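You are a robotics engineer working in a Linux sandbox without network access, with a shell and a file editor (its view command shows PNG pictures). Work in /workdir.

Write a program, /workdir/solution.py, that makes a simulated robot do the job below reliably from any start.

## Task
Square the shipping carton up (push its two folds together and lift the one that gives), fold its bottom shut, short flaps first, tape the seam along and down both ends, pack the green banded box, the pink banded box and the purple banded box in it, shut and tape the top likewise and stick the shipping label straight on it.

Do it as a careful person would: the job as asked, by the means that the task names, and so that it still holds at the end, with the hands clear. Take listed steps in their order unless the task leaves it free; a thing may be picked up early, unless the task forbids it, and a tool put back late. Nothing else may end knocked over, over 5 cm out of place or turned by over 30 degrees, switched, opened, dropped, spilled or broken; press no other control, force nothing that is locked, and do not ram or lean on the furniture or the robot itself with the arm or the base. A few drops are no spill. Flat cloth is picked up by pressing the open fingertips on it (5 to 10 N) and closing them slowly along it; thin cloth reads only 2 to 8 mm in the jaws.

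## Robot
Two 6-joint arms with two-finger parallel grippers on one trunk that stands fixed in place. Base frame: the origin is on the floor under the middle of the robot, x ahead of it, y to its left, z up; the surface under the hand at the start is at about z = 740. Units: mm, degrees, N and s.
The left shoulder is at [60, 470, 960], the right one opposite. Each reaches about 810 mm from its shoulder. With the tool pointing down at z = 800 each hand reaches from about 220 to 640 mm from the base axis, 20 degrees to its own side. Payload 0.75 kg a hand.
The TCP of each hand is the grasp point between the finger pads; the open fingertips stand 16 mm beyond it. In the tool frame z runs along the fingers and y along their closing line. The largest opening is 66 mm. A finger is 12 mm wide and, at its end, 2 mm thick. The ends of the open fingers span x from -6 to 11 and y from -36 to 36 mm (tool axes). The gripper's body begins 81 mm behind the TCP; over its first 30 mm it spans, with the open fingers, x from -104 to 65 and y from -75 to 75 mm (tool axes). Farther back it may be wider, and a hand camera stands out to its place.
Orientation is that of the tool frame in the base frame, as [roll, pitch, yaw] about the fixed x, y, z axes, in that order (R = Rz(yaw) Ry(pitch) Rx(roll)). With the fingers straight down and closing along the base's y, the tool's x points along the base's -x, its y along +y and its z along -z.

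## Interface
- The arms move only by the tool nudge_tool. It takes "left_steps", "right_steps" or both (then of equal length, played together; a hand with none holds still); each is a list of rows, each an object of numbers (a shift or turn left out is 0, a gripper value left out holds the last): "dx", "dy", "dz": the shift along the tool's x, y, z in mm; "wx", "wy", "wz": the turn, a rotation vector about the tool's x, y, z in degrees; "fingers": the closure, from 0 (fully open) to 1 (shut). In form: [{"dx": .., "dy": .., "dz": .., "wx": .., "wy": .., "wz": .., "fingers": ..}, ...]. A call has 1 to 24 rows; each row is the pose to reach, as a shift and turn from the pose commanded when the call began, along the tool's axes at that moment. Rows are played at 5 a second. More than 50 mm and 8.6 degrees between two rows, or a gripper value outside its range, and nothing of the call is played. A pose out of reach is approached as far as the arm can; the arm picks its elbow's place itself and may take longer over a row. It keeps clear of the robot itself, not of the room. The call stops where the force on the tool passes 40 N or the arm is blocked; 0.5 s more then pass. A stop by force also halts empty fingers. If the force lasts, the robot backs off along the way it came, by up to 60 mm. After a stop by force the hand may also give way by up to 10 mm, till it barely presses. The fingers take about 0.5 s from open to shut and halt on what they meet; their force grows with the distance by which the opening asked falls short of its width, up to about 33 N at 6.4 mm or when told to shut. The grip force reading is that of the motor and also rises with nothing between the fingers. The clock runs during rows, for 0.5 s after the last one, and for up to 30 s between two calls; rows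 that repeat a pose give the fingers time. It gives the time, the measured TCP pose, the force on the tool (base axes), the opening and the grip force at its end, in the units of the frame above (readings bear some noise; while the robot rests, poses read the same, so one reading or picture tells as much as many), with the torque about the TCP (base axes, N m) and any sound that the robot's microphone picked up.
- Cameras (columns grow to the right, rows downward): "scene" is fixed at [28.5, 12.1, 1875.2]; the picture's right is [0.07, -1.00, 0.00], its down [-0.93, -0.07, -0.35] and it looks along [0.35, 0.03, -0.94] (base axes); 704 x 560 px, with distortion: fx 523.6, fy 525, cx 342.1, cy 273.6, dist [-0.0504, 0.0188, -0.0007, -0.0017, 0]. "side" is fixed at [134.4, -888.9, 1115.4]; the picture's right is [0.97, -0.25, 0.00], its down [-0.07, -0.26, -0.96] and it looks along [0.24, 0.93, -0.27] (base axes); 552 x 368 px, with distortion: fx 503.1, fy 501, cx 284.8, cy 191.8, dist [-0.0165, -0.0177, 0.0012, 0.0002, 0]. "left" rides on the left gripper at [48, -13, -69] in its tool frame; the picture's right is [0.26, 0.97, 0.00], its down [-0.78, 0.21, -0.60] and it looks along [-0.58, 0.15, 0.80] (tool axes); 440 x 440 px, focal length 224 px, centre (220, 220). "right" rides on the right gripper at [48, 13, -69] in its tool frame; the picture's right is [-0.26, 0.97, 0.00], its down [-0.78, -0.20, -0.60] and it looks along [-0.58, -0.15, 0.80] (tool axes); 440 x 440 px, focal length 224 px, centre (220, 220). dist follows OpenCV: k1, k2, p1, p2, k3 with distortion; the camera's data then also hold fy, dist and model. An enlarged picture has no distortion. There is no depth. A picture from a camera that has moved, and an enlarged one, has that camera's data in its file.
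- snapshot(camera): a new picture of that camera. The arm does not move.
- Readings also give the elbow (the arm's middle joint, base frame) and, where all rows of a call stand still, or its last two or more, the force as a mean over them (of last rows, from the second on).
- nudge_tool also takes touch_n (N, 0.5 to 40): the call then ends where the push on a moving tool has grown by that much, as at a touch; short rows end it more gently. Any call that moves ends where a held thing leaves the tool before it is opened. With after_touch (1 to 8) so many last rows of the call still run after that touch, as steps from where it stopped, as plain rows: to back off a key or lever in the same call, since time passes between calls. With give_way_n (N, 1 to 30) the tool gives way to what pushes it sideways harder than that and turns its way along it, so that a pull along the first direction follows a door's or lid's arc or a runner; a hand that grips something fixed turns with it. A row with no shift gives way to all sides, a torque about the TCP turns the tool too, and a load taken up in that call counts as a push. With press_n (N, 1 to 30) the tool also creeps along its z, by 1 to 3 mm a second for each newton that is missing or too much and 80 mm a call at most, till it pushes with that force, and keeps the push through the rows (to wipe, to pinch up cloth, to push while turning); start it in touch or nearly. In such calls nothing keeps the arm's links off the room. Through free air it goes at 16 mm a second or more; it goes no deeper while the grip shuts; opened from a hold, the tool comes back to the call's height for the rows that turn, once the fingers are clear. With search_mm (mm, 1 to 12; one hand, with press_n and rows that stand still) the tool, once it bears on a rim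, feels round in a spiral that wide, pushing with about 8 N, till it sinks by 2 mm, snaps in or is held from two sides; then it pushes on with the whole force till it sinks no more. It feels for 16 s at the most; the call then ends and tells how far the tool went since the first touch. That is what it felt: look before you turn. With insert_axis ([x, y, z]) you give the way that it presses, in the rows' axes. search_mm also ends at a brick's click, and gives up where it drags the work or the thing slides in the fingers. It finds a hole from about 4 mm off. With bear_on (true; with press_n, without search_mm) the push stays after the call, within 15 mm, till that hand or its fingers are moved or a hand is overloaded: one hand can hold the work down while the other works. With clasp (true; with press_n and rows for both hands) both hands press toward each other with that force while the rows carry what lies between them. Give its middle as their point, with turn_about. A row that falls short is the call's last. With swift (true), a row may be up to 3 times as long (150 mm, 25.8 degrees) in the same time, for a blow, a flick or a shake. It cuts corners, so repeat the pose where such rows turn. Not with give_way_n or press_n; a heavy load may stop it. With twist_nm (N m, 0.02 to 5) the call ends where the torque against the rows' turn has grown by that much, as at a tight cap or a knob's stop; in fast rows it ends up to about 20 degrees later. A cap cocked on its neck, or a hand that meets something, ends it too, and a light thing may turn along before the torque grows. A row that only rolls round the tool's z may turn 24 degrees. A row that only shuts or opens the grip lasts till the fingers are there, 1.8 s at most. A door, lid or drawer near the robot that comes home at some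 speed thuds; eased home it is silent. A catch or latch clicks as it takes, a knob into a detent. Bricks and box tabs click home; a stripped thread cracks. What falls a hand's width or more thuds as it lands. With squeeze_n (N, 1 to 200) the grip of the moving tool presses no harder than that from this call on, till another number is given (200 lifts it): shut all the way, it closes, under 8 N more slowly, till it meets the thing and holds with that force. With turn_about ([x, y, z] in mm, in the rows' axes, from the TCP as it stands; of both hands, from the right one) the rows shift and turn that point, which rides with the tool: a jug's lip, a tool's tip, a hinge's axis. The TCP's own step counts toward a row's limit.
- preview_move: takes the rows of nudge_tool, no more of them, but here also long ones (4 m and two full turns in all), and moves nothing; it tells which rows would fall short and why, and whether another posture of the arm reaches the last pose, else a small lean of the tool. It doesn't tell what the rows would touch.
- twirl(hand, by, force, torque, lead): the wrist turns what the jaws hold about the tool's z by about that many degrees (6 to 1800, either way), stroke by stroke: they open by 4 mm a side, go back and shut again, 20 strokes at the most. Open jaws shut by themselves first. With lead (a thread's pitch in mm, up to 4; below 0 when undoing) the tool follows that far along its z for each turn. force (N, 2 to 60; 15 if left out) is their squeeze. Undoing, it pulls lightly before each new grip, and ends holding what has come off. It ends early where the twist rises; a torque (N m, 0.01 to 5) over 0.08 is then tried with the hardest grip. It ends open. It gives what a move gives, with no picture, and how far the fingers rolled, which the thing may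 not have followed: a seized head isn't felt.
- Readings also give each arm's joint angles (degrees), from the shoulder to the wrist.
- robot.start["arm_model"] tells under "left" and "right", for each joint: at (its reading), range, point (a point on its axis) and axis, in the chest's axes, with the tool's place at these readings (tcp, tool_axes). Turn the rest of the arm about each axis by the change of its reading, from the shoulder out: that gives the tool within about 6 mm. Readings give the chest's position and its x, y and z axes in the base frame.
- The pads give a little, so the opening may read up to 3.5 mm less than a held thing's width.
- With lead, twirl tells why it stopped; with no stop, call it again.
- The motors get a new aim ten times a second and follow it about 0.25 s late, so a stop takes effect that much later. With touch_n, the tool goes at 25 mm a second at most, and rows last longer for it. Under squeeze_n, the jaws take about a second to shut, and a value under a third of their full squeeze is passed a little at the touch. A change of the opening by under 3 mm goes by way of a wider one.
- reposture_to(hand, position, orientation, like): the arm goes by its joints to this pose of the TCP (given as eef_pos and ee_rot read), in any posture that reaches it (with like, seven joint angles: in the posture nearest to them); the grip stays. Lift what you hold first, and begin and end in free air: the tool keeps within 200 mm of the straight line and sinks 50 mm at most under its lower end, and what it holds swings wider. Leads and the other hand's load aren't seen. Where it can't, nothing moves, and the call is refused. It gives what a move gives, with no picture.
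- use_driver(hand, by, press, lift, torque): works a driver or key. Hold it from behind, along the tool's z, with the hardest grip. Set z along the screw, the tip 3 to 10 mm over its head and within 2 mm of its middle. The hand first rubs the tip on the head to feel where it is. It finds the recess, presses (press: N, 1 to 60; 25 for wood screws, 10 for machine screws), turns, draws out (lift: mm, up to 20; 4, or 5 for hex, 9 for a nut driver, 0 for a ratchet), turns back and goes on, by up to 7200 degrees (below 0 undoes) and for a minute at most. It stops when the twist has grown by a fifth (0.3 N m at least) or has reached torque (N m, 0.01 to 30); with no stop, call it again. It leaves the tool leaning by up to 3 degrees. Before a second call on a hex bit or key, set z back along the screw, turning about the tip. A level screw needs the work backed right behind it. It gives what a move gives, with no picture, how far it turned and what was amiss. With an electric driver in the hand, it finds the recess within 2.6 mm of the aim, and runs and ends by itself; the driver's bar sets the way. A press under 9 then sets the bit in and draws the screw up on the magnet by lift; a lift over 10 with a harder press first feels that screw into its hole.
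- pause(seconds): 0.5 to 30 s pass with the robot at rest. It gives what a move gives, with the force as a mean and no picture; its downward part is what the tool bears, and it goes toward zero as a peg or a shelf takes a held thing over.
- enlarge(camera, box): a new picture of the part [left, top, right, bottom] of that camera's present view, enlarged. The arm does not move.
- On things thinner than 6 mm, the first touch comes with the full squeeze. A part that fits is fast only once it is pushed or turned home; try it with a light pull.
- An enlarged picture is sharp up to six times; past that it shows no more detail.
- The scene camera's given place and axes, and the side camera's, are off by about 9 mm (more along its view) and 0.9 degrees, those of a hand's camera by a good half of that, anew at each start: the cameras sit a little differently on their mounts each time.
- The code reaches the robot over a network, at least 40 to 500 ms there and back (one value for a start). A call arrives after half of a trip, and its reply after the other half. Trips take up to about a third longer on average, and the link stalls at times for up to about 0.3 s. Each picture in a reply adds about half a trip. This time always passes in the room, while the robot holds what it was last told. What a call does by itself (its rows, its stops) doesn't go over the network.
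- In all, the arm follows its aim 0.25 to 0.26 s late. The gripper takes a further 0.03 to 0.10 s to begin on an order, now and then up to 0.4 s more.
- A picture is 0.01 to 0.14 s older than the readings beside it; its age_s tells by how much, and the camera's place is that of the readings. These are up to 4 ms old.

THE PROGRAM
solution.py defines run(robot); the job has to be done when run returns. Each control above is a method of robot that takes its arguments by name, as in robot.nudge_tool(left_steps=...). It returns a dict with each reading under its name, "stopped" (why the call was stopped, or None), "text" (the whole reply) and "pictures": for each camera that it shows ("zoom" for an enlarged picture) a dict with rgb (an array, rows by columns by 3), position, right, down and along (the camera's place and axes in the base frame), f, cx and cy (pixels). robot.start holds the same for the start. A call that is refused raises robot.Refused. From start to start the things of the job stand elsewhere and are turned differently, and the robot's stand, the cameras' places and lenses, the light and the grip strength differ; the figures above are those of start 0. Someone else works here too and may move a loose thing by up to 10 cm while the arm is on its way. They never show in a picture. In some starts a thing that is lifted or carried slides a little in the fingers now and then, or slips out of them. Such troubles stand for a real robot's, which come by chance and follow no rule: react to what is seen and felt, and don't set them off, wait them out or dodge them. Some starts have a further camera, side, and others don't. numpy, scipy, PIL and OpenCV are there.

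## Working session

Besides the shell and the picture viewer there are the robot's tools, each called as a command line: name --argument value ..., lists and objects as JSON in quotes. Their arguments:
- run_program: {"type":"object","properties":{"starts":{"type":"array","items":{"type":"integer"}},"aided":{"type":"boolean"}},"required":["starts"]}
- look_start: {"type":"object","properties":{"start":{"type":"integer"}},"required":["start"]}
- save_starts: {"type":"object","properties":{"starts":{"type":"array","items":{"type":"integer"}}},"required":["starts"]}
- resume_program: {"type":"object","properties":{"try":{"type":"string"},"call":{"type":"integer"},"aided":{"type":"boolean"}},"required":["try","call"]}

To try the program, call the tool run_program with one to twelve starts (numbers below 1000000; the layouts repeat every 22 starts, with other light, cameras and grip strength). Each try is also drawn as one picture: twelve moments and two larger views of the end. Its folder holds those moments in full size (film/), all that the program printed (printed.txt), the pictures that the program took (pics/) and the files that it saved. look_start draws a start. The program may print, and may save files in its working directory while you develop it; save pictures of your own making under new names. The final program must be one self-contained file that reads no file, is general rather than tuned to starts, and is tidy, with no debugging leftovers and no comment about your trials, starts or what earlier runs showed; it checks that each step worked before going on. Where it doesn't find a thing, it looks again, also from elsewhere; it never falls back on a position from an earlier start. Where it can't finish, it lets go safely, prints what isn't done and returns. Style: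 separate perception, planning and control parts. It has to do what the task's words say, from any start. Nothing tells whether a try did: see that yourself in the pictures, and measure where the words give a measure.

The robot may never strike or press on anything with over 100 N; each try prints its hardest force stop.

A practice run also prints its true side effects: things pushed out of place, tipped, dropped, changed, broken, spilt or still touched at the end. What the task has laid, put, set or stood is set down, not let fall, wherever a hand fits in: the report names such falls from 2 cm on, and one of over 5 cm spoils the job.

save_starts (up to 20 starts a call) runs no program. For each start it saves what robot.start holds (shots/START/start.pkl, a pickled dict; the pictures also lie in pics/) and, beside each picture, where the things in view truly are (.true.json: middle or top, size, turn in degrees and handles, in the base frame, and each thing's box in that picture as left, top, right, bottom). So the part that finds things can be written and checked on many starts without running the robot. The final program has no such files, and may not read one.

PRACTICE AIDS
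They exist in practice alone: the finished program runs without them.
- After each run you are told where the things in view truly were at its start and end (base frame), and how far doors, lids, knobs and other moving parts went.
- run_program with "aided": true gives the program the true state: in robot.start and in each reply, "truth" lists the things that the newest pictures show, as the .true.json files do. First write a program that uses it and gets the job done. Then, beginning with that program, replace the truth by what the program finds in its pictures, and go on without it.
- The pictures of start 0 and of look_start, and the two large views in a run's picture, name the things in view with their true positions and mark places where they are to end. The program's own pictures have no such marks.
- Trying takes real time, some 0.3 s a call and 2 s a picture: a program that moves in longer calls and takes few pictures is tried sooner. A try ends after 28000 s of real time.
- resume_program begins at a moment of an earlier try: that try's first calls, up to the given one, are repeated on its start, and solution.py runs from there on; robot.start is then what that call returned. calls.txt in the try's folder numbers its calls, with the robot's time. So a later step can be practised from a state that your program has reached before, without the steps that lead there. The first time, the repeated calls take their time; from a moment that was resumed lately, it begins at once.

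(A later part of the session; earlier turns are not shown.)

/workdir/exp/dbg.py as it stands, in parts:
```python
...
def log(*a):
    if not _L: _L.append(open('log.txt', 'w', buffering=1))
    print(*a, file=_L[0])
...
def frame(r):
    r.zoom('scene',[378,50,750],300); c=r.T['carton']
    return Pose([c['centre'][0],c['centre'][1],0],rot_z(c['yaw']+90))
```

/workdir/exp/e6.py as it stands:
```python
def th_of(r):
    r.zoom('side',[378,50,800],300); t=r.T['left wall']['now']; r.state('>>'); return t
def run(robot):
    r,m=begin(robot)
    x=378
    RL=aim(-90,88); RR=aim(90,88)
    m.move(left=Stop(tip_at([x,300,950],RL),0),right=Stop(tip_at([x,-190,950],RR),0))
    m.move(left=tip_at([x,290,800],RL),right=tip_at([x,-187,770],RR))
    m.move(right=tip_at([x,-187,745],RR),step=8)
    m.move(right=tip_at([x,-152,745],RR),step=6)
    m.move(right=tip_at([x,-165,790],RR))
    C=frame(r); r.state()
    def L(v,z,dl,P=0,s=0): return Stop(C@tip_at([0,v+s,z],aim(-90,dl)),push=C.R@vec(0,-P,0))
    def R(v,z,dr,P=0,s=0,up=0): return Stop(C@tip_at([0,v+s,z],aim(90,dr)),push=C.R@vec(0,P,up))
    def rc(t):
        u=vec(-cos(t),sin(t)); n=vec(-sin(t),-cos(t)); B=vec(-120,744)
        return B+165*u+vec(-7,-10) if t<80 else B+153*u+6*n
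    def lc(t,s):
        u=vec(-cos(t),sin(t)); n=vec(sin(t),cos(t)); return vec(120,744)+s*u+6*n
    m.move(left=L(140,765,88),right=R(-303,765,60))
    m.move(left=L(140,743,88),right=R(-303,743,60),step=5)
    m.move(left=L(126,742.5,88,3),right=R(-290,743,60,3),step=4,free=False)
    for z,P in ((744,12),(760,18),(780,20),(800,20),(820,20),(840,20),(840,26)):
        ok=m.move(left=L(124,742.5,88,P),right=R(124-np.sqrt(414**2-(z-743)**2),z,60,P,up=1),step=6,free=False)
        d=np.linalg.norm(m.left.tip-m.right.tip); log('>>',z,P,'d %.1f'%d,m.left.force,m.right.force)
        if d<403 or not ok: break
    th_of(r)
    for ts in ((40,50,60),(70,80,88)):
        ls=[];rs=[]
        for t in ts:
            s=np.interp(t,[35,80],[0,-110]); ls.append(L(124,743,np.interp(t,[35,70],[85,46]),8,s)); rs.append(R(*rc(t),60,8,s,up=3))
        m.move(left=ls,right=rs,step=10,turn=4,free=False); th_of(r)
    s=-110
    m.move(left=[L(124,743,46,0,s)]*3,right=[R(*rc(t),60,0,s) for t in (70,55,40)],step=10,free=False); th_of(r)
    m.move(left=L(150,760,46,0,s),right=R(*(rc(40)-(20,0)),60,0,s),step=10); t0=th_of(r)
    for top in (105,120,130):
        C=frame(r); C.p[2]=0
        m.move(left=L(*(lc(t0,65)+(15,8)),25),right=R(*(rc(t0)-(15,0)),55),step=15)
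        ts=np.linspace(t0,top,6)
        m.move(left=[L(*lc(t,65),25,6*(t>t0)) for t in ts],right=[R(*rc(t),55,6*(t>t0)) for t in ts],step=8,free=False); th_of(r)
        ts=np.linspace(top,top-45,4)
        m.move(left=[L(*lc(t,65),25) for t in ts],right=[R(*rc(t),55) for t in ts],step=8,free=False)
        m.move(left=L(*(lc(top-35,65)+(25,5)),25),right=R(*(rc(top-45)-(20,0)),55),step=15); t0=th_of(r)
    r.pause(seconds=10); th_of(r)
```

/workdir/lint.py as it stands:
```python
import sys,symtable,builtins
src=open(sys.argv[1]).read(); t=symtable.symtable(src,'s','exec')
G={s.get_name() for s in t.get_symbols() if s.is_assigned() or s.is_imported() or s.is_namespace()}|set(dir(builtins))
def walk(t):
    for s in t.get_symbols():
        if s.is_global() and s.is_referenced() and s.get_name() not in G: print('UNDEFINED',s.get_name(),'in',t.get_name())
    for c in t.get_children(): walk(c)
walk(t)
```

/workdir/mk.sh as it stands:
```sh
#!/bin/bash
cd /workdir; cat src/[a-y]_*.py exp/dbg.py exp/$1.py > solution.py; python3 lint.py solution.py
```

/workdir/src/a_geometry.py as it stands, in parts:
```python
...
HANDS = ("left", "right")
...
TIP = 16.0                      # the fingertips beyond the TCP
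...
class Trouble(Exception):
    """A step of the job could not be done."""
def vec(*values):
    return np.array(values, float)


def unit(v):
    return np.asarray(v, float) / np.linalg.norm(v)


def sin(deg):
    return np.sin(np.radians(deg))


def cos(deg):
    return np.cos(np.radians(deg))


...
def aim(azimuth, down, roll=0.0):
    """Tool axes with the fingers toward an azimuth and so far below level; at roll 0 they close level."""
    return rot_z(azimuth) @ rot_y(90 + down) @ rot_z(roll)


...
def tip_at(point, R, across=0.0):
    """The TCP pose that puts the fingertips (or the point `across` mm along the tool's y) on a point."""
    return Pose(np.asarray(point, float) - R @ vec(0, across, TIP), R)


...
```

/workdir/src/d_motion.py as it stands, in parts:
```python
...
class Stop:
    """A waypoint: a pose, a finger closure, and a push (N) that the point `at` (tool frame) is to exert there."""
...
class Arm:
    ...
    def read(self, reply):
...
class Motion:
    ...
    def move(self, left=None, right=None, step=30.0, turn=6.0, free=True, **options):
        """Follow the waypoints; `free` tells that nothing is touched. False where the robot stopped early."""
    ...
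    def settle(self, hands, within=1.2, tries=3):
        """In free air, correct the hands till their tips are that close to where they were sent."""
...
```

run_program --starts '[14]' --aided true

```text
start 14: the program ran to its end; ended at 179 s after 139 calls; force stops 0; side effects: none; picture: runs/015_start14/film.png
truly, at the start (base frame, mm): shipping carton middle [378.0, 113.0, 742.0], turned -90.0 degrees; green banded box middle [517.0, 448.0, 800.0], turned 81.0 degrees; shipping carton inside top [319.0, 113.0, 826.0], turned -90.0 degrees; pink banded box middle [418.0, 461.0, 800.0], turned 83.0 degrees; purple banded box middle [319.0, 473.0, 800.0], turned 85.0 degrees; shipping label middle [413.0, -417.0, 821.0], turned -90.0 degrees; shipping carton back bottom flap middle [271.0, -52.0, 751.0], turned to 0.0 degrees (shut 90.0, open 0.0); shipping carton back wall middle [378.0, -52.0, 751.0], turned to 178.0 degrees (shut 90.0, open 0.0); shipping carton right bottom flap middle [275.0, -90.0, 745.0], turned to -0.0 degrees (shut 90.0, open 0.0); shipping carton front bottom flap middle [271.0, 113.0, 742.0], turned to 0.0 degrees (shut 90.0, open 0.0); goods board middle [418.0, 461.0, 743.0], turned 83.0 degrees; shipping carton left bottom flap middle [275.0, 151.0, 749.0], turned to 0.0 degrees (shut 90.0, open 0.0); shipping carton right wall middle [378.0, -90.0, 745.0], turned to 2.0 degrees (shut 90.0, open 0.0); shipping carton left wall middle [378.0, 150.0, 749.0], turned to 2.0 degrees (shut 90.0, open 0.0); shipping carton back top flap middle [485.0, -52.0, 751.0], turned to 0.0 degrees (shut 90.0, open 0.0); shipping carton front top flap middle [485.0, 113.0, 742.0], turned to 0.0 degrees (shut 90.0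, open 0.0)
truly, at the end (base frame, mm): shipping carton middle [399.0, 171.0, 742.0], turned -91.0 degrees; green banded box middle [517.0, 448.0, 800.0], turned 81.0 degrees; shipping carton inside top [340.0, 172.0, 826.0], turned -91.0 degrees; pink banded box middle [420.0, 474.0, 800.0], turned 81.0 degrees; purple banded box middle [319.0, 473.0, 800.0], turned 85.0 degrees; shipping label middle [413.0, -417.0, 821.0], turned -90.0 degrees; shipping carton left wall middle [400.0, 209.0, 756.0], turned to 7.0 degrees (shut 90.0, open 0.0); shipping carton right wall middle [394.0, -31.0, 752.0], turned to 7.0 degrees (shut 90.0, open 0.0); shipping carton back wall middle [395.0, 7.0, 766.0], turned to 173.0 degrees (shut 90.0, open 0.0); shipping carton left bottom flap middle [297.0, 212.0, 756.0], turned to 0.0 degrees (shut 90.0, open 0.0); red tape gun middle [411.0, -275.0, 775.0], turned 5.0 degrees; shipping carton right bottom flap middle [292.0, -29.0, 752.0], turned to -0.0 degrees (shut 90.0, open 0.0); shipping carton left top flap middle [502.0, 207.0, 756.0], turned to 0.0 degrees (shut 90.0, open 0.0); shipping carton right top flap middle [497.0, -33.0, 752.0], turned to -0.0 degrees (shut 90.0, open 0.0); goods board middle [418.0, 461.0, 743.0], turned 83.0 degrees; shipping carton back bottom flap middle [289.0, 10.0, 766.0], turned to 0.0 degrees (shut 90.0, open 0.0)
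truly, parts that move: shipping carton back bottom flap turns from 90 (shut) to 0 (open) degrees: 0 at the start, 0 to 0 on the way, 0 at the end; shipping carton back wall turns from 90 (shut) to 0 (open) degrees: 178 at the start, 146.5 to 178 on the way, 173 at the end; shipping carton right bottom flap turns from 90 (shut) to 0 (open) degrees: -0 at the start, -0 to -0 on the way, -0 at the end; shipping carton front bottom flap turns from 90 (shut) to 0 (open) degrees: 0 at the start, 0 to 0.3 on the way, 0.3 at the end; shipping carton left bottom flap turns from 90 (shut) to 0 (open) degrees: 0 at the start, 0 to 0 on the way, 0 at the end; shipping carton right wall turns from 90 (shut) to 0 (open) degrees: 2 at the start, 2 to 33.5 on the way, 7 at the end; shipping carton left wall turns from 90 (shut) to 0 (open) degrees: 2 at the start, 2 to 33.5 on the way, 7 at the end; shipping carton back top flap turns from 90 (shut) to 0 (open) degrees: 0 at the start, 0 to 0 on the way, 0 at the end
```

```bash
cd /workdir && grep -E '>>|!!' runs/015_start14/log.txt | cut -c1-150 | sed 's/ baB.*baW/ /;s/ frB.*baW/ /'
```

```text
>> touch 741.2 743.5
>> (88, 0, 12) 76 0 10 d 413.5 zl 2.4 zr 1.2 [-8. 16. 17.] [ -4. -17.   4.]
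>> (88, 0, 12) 76 20 12 d 413.3 zl 2.3 zr 19.8 [-7. 18. 19.] [ -2. -15.  -8.]
>> (88, 0, 12) 76 45 12 d 413.4 zl 2.4 zr 48.6 [-6. 18. 18.] [ -0. -16.  -8.]
>> (88, 0, 12) 76 70 12 d 413.2 zl 2.3 zr 77.3 [-6. 17. 17.] [ -1. -15.  -6.]
>> (88, 0, 12) 76 70 16 d 413.6 zl 1.8 zr 78.8 [-5. 23. 21.] [  3. -18.  -1.]
>> (88, 0, 12) 76 70 20 d 413.7 zl 1.7 zr 80.3 [-2. 24. 21.] [  4. -22.   1.]
>> (88, 0, 12) 76 100 20 d 414.1 zl 1.8 zr 117.0 [-3. 26. 20.] [ -3. -27.  -1.]
#19 >>    carton [389.0, 164.0, 776.0] -90.0 17 =178 leW=2 riW=2
>> touch 741.3 745.1
>> (88, 0, 12) 64 0 10 d 413.2 zl 1.9 zr 0.5 [-4. 13. 10.] [ -6. -16.   6.]
>> (88, 0, 12) 64 20 12 d 412.9 zl 2.0 zr 20.4 [-4. 15. 11.] [  4. -12.  -8.]
>> (88, 0, 12) 64 45 12 d 412.9 zl 1.9 zr 45.9 [-1. 15. 12.] [ -2. -14.  -8.]
>> (88, 0, 12) 64 70 12 d 412.7 zl 1.9 zr 73.7 [-0. 14. 12.] [ -3. -14.  -6.]
>> (88, 0, 12) 64 70 16 d 413.0 zl 1.6 zr 76.1 [ 4. 17. 16.] [  1. -19.  -3.]
>> (88, 0, 12) 64 70 20 d 413.4 zl 1.5 zr 77.8 [ 4. 23. 23.] [ -5. -27.  -2.]
>> (88, 0, 12) 64 100 20 d 413.5 zl 1.4 zr 115.3 [ 2. 23. 22.] [ -0. -23.   2.]
#39 >>    carton [391.0, 165.0, 776.0] -90.0 17 =178 leW=2 riW=2
>> touch 741.4 745.0
>> (88, 0, 0) 64 0 10 d 413.3 zl 1.5 zr 0.4 [-3. 12.  7.] [ -8. -17.   3.]
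>> (88, 0, 0) 64 20 12 d 412.8 zl 1.4 zr 20.0 [-8. 18.  7.] [ -0. -14.  -9.]
>> (88, 0, 0) 64 45 12 d 413.1 zl 1.4 zr 45.8 [-7. 18.  5.] [ -1. -16.  -7.]
>> (88, 0, 0) 64 70 12 d 412.9 zl 1.6 zr 75.5 [-7. 17.  4.] [ -2. -15.  -6.]
>> (88, 0, 0) 64 70 16 d 413.2 zl 1.5 zr 77.5 [-2. 21.  7.] [  4. -17.  -2.]
>> (88, 0, 0) 64 70 20 d 413.4 zl 1.4 zr 78.0 [-6. 26.  4.] [ -4. -27.  -3.]
>> (88, 0, 0) 64 100 20 d 413.5 zl 1.3 zr 116.8 [ 0. 22.  5.] [ -4. -27.  -1.]
#59 >>    carton [395.0, 168.0, 777.0] -91.0 17 =178 leW=2 riW=2
>> touch 741.2 745.2
>> (88, 0, 0) 64 0 10 d 413.6 zl 2.5 zr 4.4 [-3. 15.  6.] [  1. -12.   1.]
>> (88, 0, 0) 64 20 12 d 412.5 zl 2.4 zr 26.3 [-8. 18.  4.] [  0. -15.  -8.]
>> (88, 0, 0) 64 45 12 d 411.4 zl 2.4 zr 52.4 [-8. 18.  4.] [ -1. -14.  -7.]
>> (88, 0, 0) 64 70 12 d 400.3 zl 2.2 zr 84.3 [-7. 14.  3.] [ -2. -10.  -4.]
#76 >>    carton [392.0, 160.0, 742.0] -91.0 0 =148 leW=32 riW=32
>> touch 744.8 743.1
>> (66, 0, 0) 76 0 10 d 412.9 zl 2.0 zr 0.5 [-6. 14.  8.] [-10. -23.   4.]
>> (66, 0, 0) 76 20 12 d 408.4 zl 3.3 zr 22.4 [-6. 16.  8.] [  2. -12.  -7.]
>> (66, 0, 0) 76 45 12 d 404.0 zl 3.4 zr 51.2 [-6. 16.  8.] [ -0. -12.  -5.]
#90 >>    carton [394.0, 168.0, 742.0] -91.0 0 =160 leW=20 riW=20
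>> touch 744.6 745.3
>> (66, 0, 0) 64 0 10 d 411.3 zl 0.5 zr 3.3 [-6. 14.  6.] [ -8. -15.   4.]
>> (66, 0, 0) 64 20 12 d 409.8 zl 0.5 zr 22.2 [-8. 16.  4.] [  0. -13.  -6.]
>> (66, 0, 0) 64 45 12 d 405.2 zl 0.7 zr 50.9 [-4. 14.  2.] [ -3. -11.  -5.]
>> (66, 0, 0) 64 70 12 d 397.2 zl 0.7 zr 79.0 [-4. 11.  3.] [-0. -8. -5.]
#107 >>    carton [391.0, 165.0, 743.0] -91.0 0 =148 leW=32 riW=32
>> touch 744.9 741.7
>> (66, 0, 0) 84 0 10 d 415.3 zl 0.0 zr 1.5 [-3. 14.  6.] [ -1. -15.   5.]
>> (66, 0, 0) 84 20 12 d 412.7 zl 0.0 zr 23.0 [-6. 17.  6.] [ -0. -13.  -6.]
>> (66, 0, 0) 84 45 12 d 406.0 zl 0.4 zr 51.7 [-5. 16.  5.] [  0. -12.  -4.]
>> (66, 0, 0) 84 70 12 d 396.9 zl 0.1 zr 77.8 [-4. 12.  3.] [ -0. -10.  -4.]
#121 >>    carton [394.0, 166.0, 743.0] -91.0 0 =146 leW=34 riW=34
>> touch 743.2 743.6
>> (76, 0, 0) 76 0 10 d 412.9 zl 0.9 zr 0.8 [-1. 13.  5.] [ -3. -16.   5.]
>> (76, 0, 0) 76 20 12 d 410.4 zl 1.0 zr 24.6 [-7. 15.  2.] [  0. -14.  -7.]
>> (76, 0, 0) 76 45 12 d 404.1 zl 1.0 zr 54.1 [-7. 15.  1.] [  0. -11.  -4.]
#136 >>    carton [398.0, 170.0, 742.0] -91.0 0 =155 leW=25 riW=25
```

```bash
cd /workdir
python3 - <<'E'
s=open('/workdir/exp/e6.py').read()
a=s.index("    m.move(left=L(140,765,88)"); b=s.index("    s=-110")
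s=s[:a]+'''    m.move(left=L(136,765,76),right=R(-299,765,84))
    m.move(left=L(136,744,76),right=R(-299,743,84),step=5); m.settle(HANDS)
    m.move(left=L(126,744,76,3),right=R(-287,743,84,3),step=4,free=False)
    for z,P in ((743,10),(763,12),(788,12),(813,12),(813,16),(813,20),(840,20)):
        ok=m.move(left=L(126,744,76,P),right=R(126-np.sqrt(413**2-(z-743)**2),z,84,P,up=1),step=6,free=False)
        d=np.linalg.norm(m.left.tip-m.right.tip); log('>>',z,P,'d %.1f'%d,m.left.force,m.right.force)
        if d<405 or not ok: break
    if th_of(r)<10: return
    for ts in ((35,50,60),(70,80,88)):
        ls=[];rs=[]
        for t in ts:
            s=np.interp(t,[30,80],[0,-110]); dl=np.interp(t,[30,70],[76,46]); ls.append(L(124,741.5+11*cos(dl),dl,7,s)); rs.append(R(*rc(t),np.interp(t,[30,88],[84,65]),7,s,up=-7*sin(t)*.6))
        m.move(left=ls,right=rs,step=10,turn=4,free=False)
        if th_of(r)<40: return
'''+s[b:]
s=s.replace("L(124,743,46,0,s)","L(124,749,46,0,s)").replace("R(*rc(t),60,0,s)","R(*rc(t),65,0,s)").replace("x=378","x=365").replace("-152,745","-150,745").replace("t0=th_of(r)\n    for top","t0=th_of(r)\n    if t0<30: return\n    for top")
open('/workdir/exp/e6.py','w').write(s)
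E
./mk.sh e6
```

```text
(no output)
```

run_program --starts '[14]' --aided true

```text
start 14: the program ran to its end; ended at 27 s after 20 calls; force stops 0; side effects: parcel is still touched; parcel right is still touched; parcel left is still touched; picture: runs/016_start14/film.png
truly, at the start (base frame, mm): shipping carton middle [378.0, 113.0, 742.0], turned -90.0 degrees; green banded box middle [517.0, 448.0, 800.0], turned 81.0 degrees; shipping carton inside top [319.0, 113.0, 826.0], turned -90.0 degrees; pink banded box middle [418.0, 461.0, 800.0], turned 83.0 degrees; purple banded box middle [319.0, 473.0, 800.0], turned 85.0 degrees; shipping label middle [413.0, -417.0, 821.0], turned -90.0 degrees; shipping carton back bottom flap middle [271.0, -52.0, 751.0], turned to 0.0 degrees (shut 90.0, open 0.0); shipping carton back wall middle [378.0, -52.0, 751.0], turned to 178.0 degrees (shut 90.0, open 0.0); shipping carton right bottom flap middle [275.0, -90.0, 745.0], turned to -0.0 degrees (shut 90.0, open 0.0); shipping carton front bottom flap middle [271.0, 113.0, 742.0], turned to 0.0 degrees (shut 90.0, open 0.0); goods board middle [418.0, 461.0, 743.0], turned 83.0 degrees; shipping carton left bottom flap middle [275.0, 151.0, 749.0], turned to 0.0 degrees (shut 90.0, open 0.0); shipping carton right wall middle [378.0, -90.0, 745.0], turned to 2.0 degrees (shut 90.0, open 0.0); shipping carton left wall middle [378.0, 150.0, 749.0], turned to 2.0 degrees (shut 90.0, open 0.0); shipping carton back top flap middle [485.0, -52.0, 751.0], turned to 0.0 degrees (shut 90.0, open 0.0); shipping carton front top flap middle [485.0, 113.0, 742.0], turned to 0.0 degrees (shut 90.0, open 0.0)
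truly, at the end (base frame, mm): shipping carton middle [387.0, 145.0, 771.0], turned -90.0 degrees; green banded box middle [517.0, 448.0, 800.0], turned 81.0 degrees; shipping carton inside top [329.0, 166.0, 852.0], turned -90.0 degrees; pink banded box middle [418.0, 461.0, 800.0], turned 83.0 degrees; purple banded box middle [319.0, 473.0, 800.0], turned 85.0 degrees; shipping label middle [413.0, -417.0, 821.0], turned -90.0 degrees; shipping carton left wall middle [387.0, 184.0, 768.0], turned to 2.0 degrees (shut 90.0, open 0.0); shipping carton right wall middle [386.0, -51.0, 822.0], turned to 2.0 degrees (shut 90.0, open 0.0); shipping carton back wall middle [386.0, -12.0, 820.0], turned to 178.0 degrees (shut 90.0, open 0.0); shipping carton left bottom flap middle [285.0, 184.0, 768.0], turned to 0.0 degrees (shut 90.0, open 0.0); shipping carton right bottom flap middle [283.0, -50.0, 822.0], turned to -0.0 degrees (shut 90.0, open 0.0); shipping carton left top flap middle [490.0, 183.0, 768.0], turned to 0.0 degrees (shut 90.0, open 0.0); shipping carton right top flap middle [488.0, -51.0, 822.0], turned to -0.0 degrees (shut 90.0, open 0.0); shipping carton front bottom flap middle [280.0, 146.0, 771.0], turned to 0.1 degrees (shut 90.0, open 0.0); shipping carton back bottom flap middle [279.0, -11.0, 820.0], turned to 0.0 degrees (shut 90.0, open 0.0); shipping carton front top flap middle [494.0, 145.0, 771.0], turned to 0.1 degrees (shut 90.0, open 0.0)
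truly, parts that move: shipping carton back bottom flap turns from 90 (shut) to 0 (open) degrees: 0 at the start, 0 to 0 on the way, 0 at the end; shipping carton back wall turns from 90 (shut) to 0 (open) degrees: 178 at the start, 178 to 178 on the way, 178 at the end; shipping carton right bottom flap turns from 90 (shut) to 0 (open) degrees: -0 at the start, -0 to -0 on the way, -0 at the end; shipping carton front bottom flap turns from 90 (shut) to 0 (open) degrees: 0 at the start, 0 to 0.1 on the way, 0.1 at the end; shipping carton left bottom flap turns from 90 (shut) to 0 (open) degrees: 0 at the start, 0 to 0 on the way, 0 at the end; shipping carton right wall turns from 90 (shut) to 0 (open) degrees: 2 at the start, 2 to 2 on the way, 2 at the end; shipping carton left wall turns from 90 (shut) to 0 (open) degrees: 2 at the start, 2 to 2 on the way, 2 at the end; shipping carton back top flap turns from 90 (shut) to 0 (open) degrees: 0 at the start, 0 to 0 on the way, 0 at the end
```

```bash
cd /workdir && cat > lg.sh <<'E'
#!/bin/bash
# show log of the last run from the first line that matches $1
f=$(ls -d /workdir/runs/* | tail -1)/log.txt
sed -n "/${1:->>}/,\$p" $f | sed 's/ q .*//; s/ w6[56]\..//' | cut -c1-${2:-150}
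E
chmod +x lg.sh; ./lg.sh | sed 's/ baB.*baW/ /;s/ frB.*baW/ /'
```

```text
>> 743 10 d 414.1 [-5.8 14.9  7.3] [ -4.4 -16.9   8.8]
  #14 t20 l tip 382 264 744 err 0.0 2.6 -0.2 r0.4 F -3 16 6
  #14 t20 r tip 375 -148 763 err 3.2 1.6 -4.2 r0.7 F -2 -16 -8
>> 763 12 d 413.7 [-2.8 16.5  5.9] [ -1.6 -15.6  -8.4]
  #15 t22 l tip 382 264 744 err 0.4 2.6 -0.2 r0.4 F -2 16 4
  #15 t22 r tip 375 -146 788 err 3.2 1.6 -3.4 r0.9 F 0 -15 -7
>> 788 12 d 413.5 [-2.3 16.4  3.7] [ -0.5 -15.2  -7.1]
  #16 t24 l tip 382 264 744 err 0.6 2.6 -0.3 r0.4 F -3 16 4
  #16 t24 r tip 375 -143 813 err 4.8 2.1 -1.4 r1.2 F 0 -14 -7
>> 813 12 d 413.1 [-2.9 15.7  4.3] [ -0.1 -14.2  -6.7]
  #17 t25 l tip 382 264 744 err 0.9 2.4 -0.4 r0.4 F -2 21 5
  #17 t25 r tip 375 -143 813 err 4.8 2.2 0.3 r1.2 F 1 -20 -1
>> 813 16 d 413.1 [-1.8 21.1  5.2] [  1.  -19.6  -1.3]
  #18 t26 l tip 382 264 744 err 1.2 2.7 -0.4 r0.3 F -4 26 7
  #18 t26 r tip 375 -143 813 err 5.1 2.2 0.9 r1.3 F -3 -28 -3
>> 813 20 d 413.5 [-3.6 26.5  7.3] [ -3.4 -27.8  -3.4]
  #19 t27 l tip 382 264 744 err 1.5 2.5 -0.4 r0.7 F -5 26 6
  #19 t27 r tip 375 -137 840 err 8.5 2.4 1.7 r2.3 F -1 -24 -2
>> 840 20 d 413.3 [-5.1 25.9  5.7] [ -0.9 -24.   -1.7]
#20 >>    carton [387.0, 145.0, 771.0] -90.0 14 =178 leW=2 riW=2
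```

```bash
cd /workdir
python3 - <<'E'
s=open('/workdir/exp/e6.py').read()
a=s.index("    m.move(left=L(136,765,76)"); b=s.index("    if th_of(r)<10")
s=s[:a]+'''    for zr in (750,748.5,751.5):
        m.move(left=L(136,765,92),right=R(-299,765,75))
        m.move(left=L(136,743,92),right=R(-299,zr,75),step=5); m.settle(HANDS,0.8)
        m.move(left=L(126,743,92,3),right=R(-287,zr,75,3),step=4,free=False)
        for z,P in ((0,9),(20,11),(45,12),(70,12),(95,12),(95,16),(95,20)):
            ok=m.move(left=L(126,743,92,P),right=R(126-np.sqrt(413**2-(z+7)**2),zr+z,75,P,up=1),step=6,free=False)
            d=np.linalg.norm(m.left.tip-m.right.tip); log('>>',zr,z,P,'d %.1f'%d,m.left.force,m.right.force)
            if d<405 or not ok: break
        if d<405: break
        m.move(right=R(-287,zr,75,1),left=L(126,743,92,1),step=6,free=False)
        m.move(left=L(136,745,92),right=R(-299,zr,75),step=6); C=frame(r)
'''+s[b:]
s=s.replace("[30,70],[76,46]","[25,70],[85,46]").replace("[84,65]","[75,65]").replace("return B+165*u+vec(-7,-10) if t<80 else B+153*u+6*n","return B+153*u+5*n if low else B+165*u+vec(-3,0)").replace("def rc(t):","def rc(t,low=False):")
a=s.index("    for top in")
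s=s[:a]+s[a:].replace("rc(t0)","rc(t0,1)").replace("rc(t)","rc(t,1)").replace("rc(top-45)","rc(top-45,1)")
open('/workdir/exp/e6.py','w').write(s)
E
./mk.sh e6
```

```text
(no output)
```

run_program --starts '[14]' --aided true

```text
start 14: the program ran to its end; ended at 95 s after 54 calls; force stops 1, the hardest at 40 N; side effects: none; picture: runs/017_start14/film.png
truly, at the start (base frame, mm): shipping carton middle [378.0, 113.0, 742.0], turned -90.0 degrees; green banded box middle [517.0, 448.0, 800.0], turned 81.0 degrees; shipping carton inside top [319.0, 113.0, 826.0], turned -90.0 degrees; pink banded box middle [418.0, 461.0, 800.0], turned 83.0 degrees; purple banded box middle [319.0, 473.0, 800.0], turned 85.0 degrees; shipping label middle [413.0, -417.0, 821.0], turned -90.0 degrees; shipping carton back bottom flap middle [271.0, -52.0, 751.0], turned to 0.0 degrees (shut 90.0, open 0.0); shipping carton back wall middle [378.0, -52.0, 751.0], turned to 178.0 degrees (shut 90.0, open 0.0); shipping carton right bottom flap middle [275.0, -90.0, 745.0], turned to -0.0 degrees (shut 90.0, open 0.0); shipping carton front bottom flap middle [271.0, 113.0, 742.0], turned to 0.0 degrees (shut 90.0, open 0.0); goods board middle [418.0, 461.0, 743.0], turned 83.0 degrees; shipping carton left bottom flap middle [275.0, 151.0, 749.0], turned to 0.0 degrees (shut 90.0, open 0.0); shipping carton right wall middle [378.0, -90.0, 745.0], turned to 2.0 degrees (shut 90.0, open 0.0); shipping carton left wall middle [378.0, 150.0, 749.0], turned to 2.0 degrees (shut 90.0, open 0.0); shipping carton back top flap middle [485.0, -52.0, 751.0], turned to 0.0 degrees (shut 90.0, open 0.0); shipping carton front top flap middle [485.0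, 113.0, 742.0], turned to 0.0 degrees (shut 90.0, open 0.0)
truly, at the end (base frame, mm): shipping carton middle [385.0, 133.0, 742.0], turned -91.0 degrees; green banded box middle [517.0, 449.0, 800.0], turned 81.0 degrees; shipping carton inside top [326.0, 134.0, 826.0], turned -91.0 degrees; pink banded box middle [431.0, 527.0, 800.0], turned 76.0 degrees; purple banded box middle [319.0, 473.0, 800.0], turned 85.0 degrees; shipping label middle [413.0, -417.0, 821.0], turned -90.0 degrees; shipping carton back wall middle [382.0, -15.0, 819.0], turned to 153.7 degrees (shut 90.0, open 0.0); shipping carton left wall middle [385.0, 180.0, 782.0], turned to 26.3 degrees (shut 90.0, open 0.0); shipping carton right wall middle [382.0, -62.0, 779.0], turned to 26.3 degrees (shut 90.0, open 0.0); shipping carton back bottom flap middle [276.0, -13.0, 819.0], turned to 0.0 degrees (shut 90.0, open 0.0); shipping carton back top flap middle [489.0, -16.0, 819.0], turned to 0.0 degrees (shut 90.0, open 0.0); shipping carton left bottom flap middle [283.0, 182.0, 782.0], turned to 0.0 degrees (shut 90.0, open 0.0); shipping carton left top flap middle [488.0, 178.0, 782.0], turned to 0.0 degrees (shut 90.0, open 0.0); shipping carton right bottom flap middle [279.0, -60.0, 778.0], turned to -0.1 degrees (shut 90.0, open 0.0); shipping carton right top flap middle [484.0, -63.0, 778.0], turned to -0.1 degrees (shut 90.0, open 0.0); goods board middle [418.0, 461.0, 743.0], turned 83.0 degrees
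truly, parts that move: shipping carton back bottom flap turns from 90 (shut) to 0 (open) degrees: 0 at the start, 0 to 0 on the way, 0 at the end; shipping carton back wall turns from 90 (shut) to 0 (open) degrees: 178 at the start, 84.4 to 178 on the way, 153.7 at the end; shipping carton right bottom flap turns from 90 (shut) to 0 (open) degrees: -0 at the start, -0.1 to -0 on the way, -0.1 at the end; shipping carton front bottom flap turns from 90 (shut) to 0 (open) degrees: 0 at the start, 0 to 0.1 on the way, 0.1 at the end; shipping carton left bottom flap turns from 90 (shut) to 0 (open) degrees: 0 at the start, 0 to 0 on the way, 0 at the end; shipping carton right wall turns from 90 (shut) to 0 (open) degrees: 2 at the start, 2 to 95.6 on the way, 26.3 at the end; shipping carton left wall turns from 90 (shut) to 0 (open) degrees: 2 at the start, 2 to 95.6 on the way, 26.3 at the end; shipping carton back top flap turns from 90 (shut) to 0 (open) degrees: 0 at the start, 0 to 0 on the way, 0 at the end
```

```bash
cd /workdir && ./lg.sh | sed 's/ baB.*baW/ /;s/ frB.*baW/ /'
```

```text
>> 750 0 9 d 413.8 [-11.9  19.7   5.5] [ -9.5 -19.1   5. ]
  #14 t20 l tip 384 264 743 err 5.0 -0.4 0.7 r0.4 F 0 14 6
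  #14 t20 r tip 377 -148 770 err 1.6 -1.7 -3.7 r0.1 F 1 -13 -8
>> 750 20 11 d 414.1 [ 0.1 14.   5.7] [  0.7 -12.8  -8.3]
  #15 t22 l tip 384 264 743 err 5.2 -0.4 0.7 r0.4 F -3 17 6
  #15 t22 r tip 377 -146 795 err 1.6 -2.2 -3.6 r0.2 F -2 -17 -7
>> 750 45 12 d 414.3 [-3.3 17.1  5.9] [ -1.8 -16.8  -6.9]
  #16 t24 l tip 384 264 743 err 5.5 -0.3 0.6 r0.5 F -3 17 6
  #16 t24 r tip 377 -142 820 err 3.9 -1.7 -0.6 r0.4 F -1 -17 -6
>> 750 70 12 d 414.1 [-3.2 17.4  6.4] [ -0.7 -17.   -5.6]
  #17 t25 l tip 384 264 743 err 5.6 -0.4 0.5 r0.5 F -3 17 5
  #17 t25 r tip 377 -136 845 err 4.4 -1.6 0.7 r0.5 F -1 -17 -5
>> 750 95 12 d 414.2 [-2.8 17.3  5.3] [ -1.  -16.7  -4.7]
  #18 t26 l tip 384 264 743 err 6.0 -1.2 0.4 r0.9 F -1 19 9
  #18 t26 r tip 377 -136 845 err 2.8 2.6 4.4 r0.9 F 0 -15 -3
>> 750 95 16 d 410.4 [-0.8 19.4  9.2] [  0.2 -15.3  -2.7]
  #19 t27 l tip 384 264 743 err 4.2 -9.6 0.6 r1.7 F 3 -1 -1
  #19 t27 r tip 377 -136 845 err -2.5 12.5 8.9 r1.8 F 3 1 2
     !! ['stopped in row 1 (right hand): the force on the tool passed its limit at 40 N (the readings are from after the stop); the commanded pose is 
>> 750 95 20 d 394.1 [ 3.  -0.6 -1. ] [2.9 0.7 2.5]
#20 >>    carton [384.0, 129.0, 745.0] -91.0 2 =143 leW=37 riW=37
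  #21 t30 l tip 383 196 748 err 1.1 1.1 -1.8 r0.4 F 1 9 3
  #21 t30 r tip 377 -133 887 err -2.0 5.6 2.4 r0.3 F -1 -7 4
#22 >>    carton [379.0, 72.0, 744.0] -92.0 1 =116 leW=64 riW=64
  #23 t32 l tip 382 152 749 err 4.6 -4.9 1.1 r0.9 F -4 12 2
  #23 t32 r tip 378 -101 909 err -2.1 4.2 0.5 r0.6 F -10 -18 10
#24 >>    carton [377.0, 19.0, 747.0] -92.0 2 =84 leW=96 riW=96
  #25 t36 l tip 382 152 749 err 6.7 -1.3 -1.2 r0.9 F 1 2 0
  #25 t36 r tip 376 -221 850 err 3.3 -2.1 -1.2 r0.6 F 2 -2 7
#26 >>    carton [382.0, 27.0, 745.0] -91.0 1 =138 leW=42 riW=42
  #27 t38 l tip 383 178 760 err -0.6 -1.9 -1.2 r0.7 F 8 -5 -9
  #27 t38 r tip 375 -241 850 err -1.9 3.1 -2.9 r0.6 F 9 5 -5
#28 >>    carton [380.0, 28.0, 742.0] -91.0 0 =145 leW=35 riW=35
  #30 t40 l tip 381 113 794 err 2.7 -2.1 -0.3 r0.6 F -6 3 5
  #30 t40 r tip 375 -235 828 err -0.6 1.0 -0.7 r0.3 F 2 1 5
  #31 t45 l tip 382 158 808 err -6.5 -8.8 2.8 r1.3 F 6 -2 -5
  #31 t45 r tip 378 -87 896 err -7.3 7.4 -0.2 r1.0 F -8 -8 1
  #32 t47 l tip 382 171 805 err -5.9 -9.5 4.1 r1.4 F 2 0 3
  #32 t47 r tip 379 -57 893 err -7.2 8.6 0.2 r0.8 F -8 -9 0
#33 >>    carton [377.0, 70.0, 803.0] -91.0 31 =137 leW=43 riW=43
  #34 t51 l tip 382 121 803 err 4.5 1.8 0.8 r0.7 F -6 6 7
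  #34 t51 r tip 376 -173 874 err -0.6 -1.5 -2.4 r0.7 F 10 5 -4
  #35 t52 l tip 382 156 812 err 0.8 -1.0 -1.2 r0.6 F 7 -3 -9
  #35 t52 r tip 376 -193 874 err -0.6 -0.5 -0.1 r0.4 F 10 5 -3
#36 >>    carton [379.0, 62.0, 742.0] -91.0 0 =146 leW=34 riW=34
  #38 t54 l tip 380 146 793 err 1.3 -0.5 1.1 r0.2 F -6 4 5
  #38 t54 r tip 374 -203 825 err -1.1 0.1 -0.8 r0.4 F 2 0 3
  #39 t59 l tip 381 193 808 err -5.7 -7.5 2.7 r1.2 F 1 0 4
  #39 t59 r tip 377 -52 895 err -6.9 9.1 0.1 r0.7 F -8 -10 1
  #40 t62 l tip 382 220 797 err 4.2 -0.0 8.4 r1.8 F -1 8 12
  #40 t62 r tip 378 14 879 err 13.8 -5.9 7.9 r2.1 F -11 -26 9
#41 >>    carton [389.0, 127.0, 801.0] -90.0 30 =136 leW=45 riW=45
  #42 t66 l tip 381 171 808 err 1.0 1.4 0.2 r0.6 F -6 4 6
  #42 t66 r tip 376 -102 890 err 1.7 -3.1 -3.0 r0.5 F 11 8 -3
  #43 t67 l tip 382 207 814 err -2.5 0.4 0.6 r0.6 F 8 -2 -10
  #43 t67 r tip 376 -122 890 err -1.0 -0.5 -3.4 r0.3 F 9 8 -5
#44 >>    carton [384.0, 120.0, 742.0] -91.0 0 =146 leW=34 riW=34
  #46 t69 l tip 385 204 793 err 1.2 0.6 -0.2 r0.2 F -6 3 6
  #46 t69 r tip 379 -145 825 err 0.7 -1.3 3.3 r0.3 F 3 0 5
  #47 t75 l tip 386 248 809 err -7.0 -11.4 3.5 r2.0 F 6 -3 -8
  #47 t75 r tip 382 -1 897 err -12.4 11.0 0.0 r1.1 F -9 -10 0
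  #48 t78 l tip 387 286 790 err -5.6 -13.8 3.7 r2.2 F -6 -2 6
  #48 t78 r tip 384 95 864 err -14.5 12.5 -1.0 r1.2 F -10 -15 0
#49 >>    carton [385.0, 133.0, 742.0] -91.0 0 =154 leW=26 riW=26
  #50 t83 l tip 386 240 809 err 0.7 -1.3 0.5 r0.5 F -1 1 -7
  #50 t83 r tip 382 -18 896 err 1.8 0.3 -3.8 r0.4 F 10 11 -3
     !! ['the left wrist leant on something, up to 5 N']
  #51 t84 l tip 387 277 813 err -0.5 -0.1 0.7 r0.4 F 6 -1 -8
  #51 t84 r tip 381 -38 896 err 1.5 -0.5 -3.3 r0.4 F 11 10 -2
#52 >>    carton [385.0, 133.0, 742.0] -91.0 0 =154 leW=26 riW=26
#54 >>    carton [385.0, 133.0, 742.0] -91.0 0 =154 leW=26 riW=26
```

```bash
cd /workdir
python3 - <<'E'
s=open('/workdir/exp/e6.py').read()
a=s.index("    for ts in ((35,50,60)")
s=s[:a].replace("if d<405 or not ok: break","if d<411.5 or not ok: break").replace("if d<405: break","if d<411.5: break")+'''
    def both(t,P,s=-110,sr=153,dl=46,dr=60):
        psi=max(0,t-92); B=vec(-120,744); A=B+240*vec(cos(psi),sin(psi)); w=t-psi
        u=vec(-cos(w),sin(w)); n=vec(sin(w),cos(w))
        l=A+vec(4,0)+vec(0,1)*(11*cos(dl)-2.5); rr=B+sr*u-(4*n if sr<160 else vec(3,0))
        f=unit(rr-l)*P
        return Stop(C@tip_at([0,l[0]+s,l[1]],aim(-90,dl)),push=C.R@vec(0,*f)),Stop(C@tip_at([0,rr[0]+s,rr[1]],aim(90,dr)),push=-C.R@vec(0,*f))
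    def go(ps):
        ok=m.move(left=[p[0] for p in ps],right=[p[1] for p in ps],step=10,turn=4,free=False)
        if not ok: raise Trouble('stop')
    go([both(t,P,np.interp(t,[30,80],[0,-110]),np.interp(t,[60,85],[165,153]),np.interp(t,[25,70],[85,46]),np.interp(t,[30,88],[75,60])) for t,P in ((35,7),(50,5),(60,4),(70,3),(80,3),(90,3))])
    if th_of(r)<60: return
    for top,hold in ((120,0),(140,0),(140,15),(155,3)):
        go([both(t,3) for t in np.r_[np.arange(80,top,10),top]]); th_of(r)
        if hold: r.pause(seconds=hold)
        go([both(t,2*(t>90)) for t in np.r_[np.arange(top-10,45,-10)]]); th_of(r)
        if r.T['left wall']['now']<45: break
    r.pause(seconds=10); th_of(r)
'''
open('/workdir/exp/e6.py','w').write(s)
E
./mk.sh e6
```

```text
(no output)
```

run_program --starts '[14]' --aided true

```text
start 14: the program ran to its end; ended at 21 s after 15 calls; force stops 0; side effects: parcel left is still touched; picture: runs/018_start14/film.png
truly, at the start (base frame, mm): shipping carton middle [378.0, 113.0, 742.0], turned -90.0 degrees; green banded box middle [517.0, 448.0, 800.0], turned 81.0 degrees; shipping carton inside top [319.0, 113.0, 826.0], turned -90.0 degrees; pink banded box middle [418.0, 461.0, 800.0], turned 83.0 degrees; purple banded box middle [319.0, 473.0, 800.0], turned 85.0 degrees; shipping label middle [413.0, -417.0, 821.0], turned -90.0 degrees; shipping carton back bottom flap middle [271.0, -52.0, 751.0], turned to 0.0 degrees (shut 90.0, open 0.0); shipping carton back wall middle [378.0, -52.0, 751.0], turned to 178.0 degrees (shut 90.0, open 0.0); shipping carton right bottom flap middle [275.0, -90.0, 745.0], turned to -0.0 degrees (shut 90.0, open 0.0); shipping carton front bottom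 flap middle [271.0, 113.0, 742.0], turned to 0.0 degrees (shut 90.0, open 0.0); goods board middle [418.0, 461.0, 743.0], turned 83.0 degrees; shipping carton left bottom flap middle [275.0, 151.0, 749.0], turned to 0.0 degrees (shut 90.0, open 0.0); shipping carton right wall middle [378.0, -90.0, 745.0], turned to 2.0 degrees (shut 90.0, open 0.0); shipping carton left wall middle [378.0, 150.0, 749.0], turned to 2.0 degrees (shut 90.0, open 0.0); shipping carton back top flap middle [485.0, -52.0, 751.0], turned to 0.0 degrees (shut 90.0, open 0.0); shipping carton front top flap middle [485.0, 113.0, 742.0], turned to 0.0 degrees (shut 90.0, open 0.0)
truly, at the end (base frame, mm): shipping carton middle [380.0, 117.0, 742.0], turned -90.0 degrees; green banded box middle [517.0, 448.0, 800.0], turned 81.0 degrees; shipping carton inside top [322.0, 117.0, 826.0], turned -90.0 degrees; pink banded box middle [418.0, 461.0, 800.0], turned 83.0 degrees; purple banded box middle [319.0, 473.0, 800.0], turned 85.0 degrees; shipping label middle [413.0, -417.0, 821.0], turned -90.0 degrees; shipping carton right wall middle [381.0, -86.0, 745.0], turned to 2.0 degrees (shut 90.0, open 0.0); shipping carton left wall middle [380.0, 155.0, 749.0], turned to 2.0 degrees (shut 90.0, open 0.0); shipping carton back wall middle [381.0, -48.0, 751.0], turned to 178.0 degrees (shut 90.0, open 0.0); shipping carton right bottom flap middle [278.0, -85.0, 745.0], turned to -0.0 degrees (shut 90.0, open 0.0); shipping carton back bottom flap middle [274.0, -48.0, 751.0], turned to 0.0 degrees (shut 90.0, open 0.0); shipping carton left bottom flap middle [278.0, 155.0, 749.0], turned to 0.0 degrees (shut 90.0, open 0.0); shipping carton right top flap middle [483.0, -85.0, 745.0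], turned to -0.0 degrees (shut 90.0, open 0.0); shipping carton left top flap middle [483.0, 155.0, 749.0], turned to 0.0 degrees (shut 90.0, open 0.0); shipping carton back top flap middle [487.0, -48.0, 751.0], turned to 0.0 degrees (shut 90.0, open 0.0); shipping carton front bottom flap middle [274.0, 117.0, 742.0], turned to 0.0 degrees (shut 90.0, open 0.0)
truly, parts that move: shipping carton back bottom flap turns from 90 (shut) to 0 (open) degrees: 0 at the start, 0 to 0 on the way, 0 at the end; shipping carton back wall turns from 90 (shut) to 0 (open) degrees: 178 at the start, 178 to 178 on the way, 178 at the end; shipping carton right bottom flap turns from 90 (shut) to 0 (open) degrees: -0 at the start, -0 to -0 on the way, -0 at the end; shipping carton front bottom flap turns from 90 (shut) to 0 (open) degrees: 0 at the start, 0 to 0 on the way, 0 at the end; shipping carton left bottom flap turns from 90 (shut) to 0 (open) degrees: 0 at the start, 0 to 0 on the way, 0 at the end; shipping carton right wall turns from 90 (shut) to 0 (open) degrees: 2 at the start, 2 to 2 on the way, 2 at the end; shipping carton left wall turns from 90 (shut) to 0 (open) degrees: 2 at the start, 2 to 2 on the way, 2 at the end; shipping carton back top flap turns from 90 (shut) to 0 (open) degrees: 0 at the start, 0 to 0 on the way, 0 at the end
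```

```bash
cd /workdir && ./lg.sh '>> 750 95 12' | sed 's/ baB.*baW/ /;s/ frB.*baW/ /'
```

```text
(no output)
```

```bash
cd /workdir && ./lg.sh '#9 ' | sed 's/ baB.*baW/ /;s/ frB.*baW/ /'; sed -n '/#9 /,/#13 /p' runs/017_start14/log.txt | sed 's/ q .*//'; diff runs/017_start14/solution.py runs/018_start14/solution.py | head -20
```

```text
  #9 t14 l tip 383 274 743 err 3.4 -2.8 0.4 r0.4 F -3 1 -4
  #9 t14 r tip 376 -161 750 err -1.8 2.0 0.1 r0.5 F -2 -1 -6
  #10 t15 l tip 383 274 743 err -0.1 0.3 -1.3 r0.5 F 6 -3 -4
  #10 t15 r tip 376 -161 750 err -0.5 1.4 -1.1 r0.3 F 8 6 -6
  #11 t16 l tip 383 274 743 err -1.2 1.0 -1.7 r0.4 F 6 -4 -5
  #11 t16 r tip 376 -161 750 err -2.4 0.7 -1.1 r0.4 F 5 5 -7
  #12 t18 l tip 383 264 743 err -1.8 1.9 -0.4 r0.4 F -8 10 4
  #12 t18 r tip 376 -149 750 err -0.3 0.1 1.0 r0.2 F -9 -11 3
  #13 t19 l tip 383 264 743 err 0.1 2.0 -0.7 r0.5 F -10 18 8
  #13 t19 r tip 376 -149 750 err 4.0 0.3 0.9 r0.6 F -2 -14 5
>> 750 0 9 d 414.7 [-9.7 17.8  7.5] [ -2.4 -14.2   4.9]
  #14 t20 l tip 383 264 743 err -6.5 -21.4 0.7 r1.7 F -4 3 2
  #14 t20 r tip 376 -148 770 err -10.7 27.2 6.1 r2.7 F 0 0 -6
>> 750 20 11 d 365.1 [-3.6  3.4  2.4] [-0.3 -0.4 -6.4]
#15 >>    carton [380.0, 117.0, 742.0] -90.0 0 =178 leW=2 riW=2
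  #9 t14 l tip 384 274 743 err -0.4 0.7 -1.7 r0.4 F 4 -3 -2 w65.8
  #9 t14 r tip 377 -161 750 err -2.0 1.2 -1.7 r0.2 F 8 6 -6 w66.3
  #10 t15 l tip 384 274 743 err -0.3 0.9 -1.8 r0.2 F 2 -1 -4 w65.9
  #10 t15 r tip 377 -161 750 err -1.9 -0.5 -1.8 r0.4 F 4 4 -7 w66.3
  #11 t16 l tip 384 274 743 err -0.9 1.5 -1.9 r0.3 F 9 -6 -6 w65.9
  #11 t16 r tip 377 -161 750 err 0.5 2.6 0.4 r0.2 F -1 -1 -5 w66.3
  #12 t18 l tip 384 264 743 err 1.8 -0.3 1.0 r0.2 F -8 10 5 w65.9
  #12 t18 r tip 377 -149 750 err -2.1 -1.2 0.0 r0.3 F -9 -12 3 w66.3
  #13 t19 l tip 384 264 743 err 3.7 -0.4 0.8 r0.2 F -12 20 6 w65.9
411,412c411,412
<             if d<405 or not ok: break
<         if d<405: break
---
>             if d<411.5 or not ok: break
>         if d<411.5: break
416,433c416,432
<     for ts in ((35,50,60),(70,80,88)):
<         ls=[];rs=[]
<         for t in ts:
<             s=np.interp(t,[30,80],[0,-110]); dl=np.interp(t,[25,70],[85,46]); ls.append(L(124,741.5+11*cos(dl),dl,7,s)); rs.append(R(*rc(t),np.interp(t,[30,88],[75,65]),7,s,up=-7*sin(t)*.6))
<         m.move(left=ls,right=rs,step=10,turn=4,free=False)
<         if th_of(r)<40: return
<     s=-110
<     m.move(left=[L(124,749,46,0,s)]*3,right=[R(*rc(t),65,0,s) for t in (70,55,40)],step=10,free=False); th_of(r)
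<     m.move(left=L(150,760,46,0,s),right=R(*(rc(40)-(20,0)),60,0,s),step=10); t0=th_of(r)
<     if t0<30: return
<     for top in (105,120,130):
<         C=frame(r); C.p[2]=0
<         m.move(left=L(*(lc(t0,65)+(15,8)),25),right=R(*(rc(t0,1)-(15,0)),55),step=15)
```

```bash
cd /workdir
python3 - <<'E'
s=open('/workdir/exp/e6.py').read()
a=s.index("    for zr in (750"); b=s.index("    if th_of(r)<10")
s=s[:a]+'''    DL=100
    def L2(P,N): return Stop(C@tip_at([0,126,744],aim(-90,DL)),push=C.R@vec(0,-P,-N))
    m.move(left=L(136,765,DL),right=R(-299,765,86))
    m.move(left=L(136,744,DL),right=R(-299,744,86),step=5); m.settle(HANDS,1.2)
    m.move(left=L2(2,0),right=R(-287,744,86,2),step=4,free=False)
    for z,P,N in ((0,6,4),(30,7,8),(55,8,11),(55,11,15),(55,14,19),(80,14,19),(80,17,22)):
        ok=m.move(left=L2(P,N),right=R(126-np.sqrt(413**2-(z+7)**2),744+z,86,P,up=1),step=6,free=False)
        d=np.linalg.norm(m.left.tip-m.right.tip); log('>>',z,P,N,'d %.1f'%d,m.left.force,m.right.force)
        if d<409 or not ok: break
'''+s[b:]
open('/workdir/exp/e6.py','w').write(s)
E
./mk.sh e6
```

```text
(no output)
```

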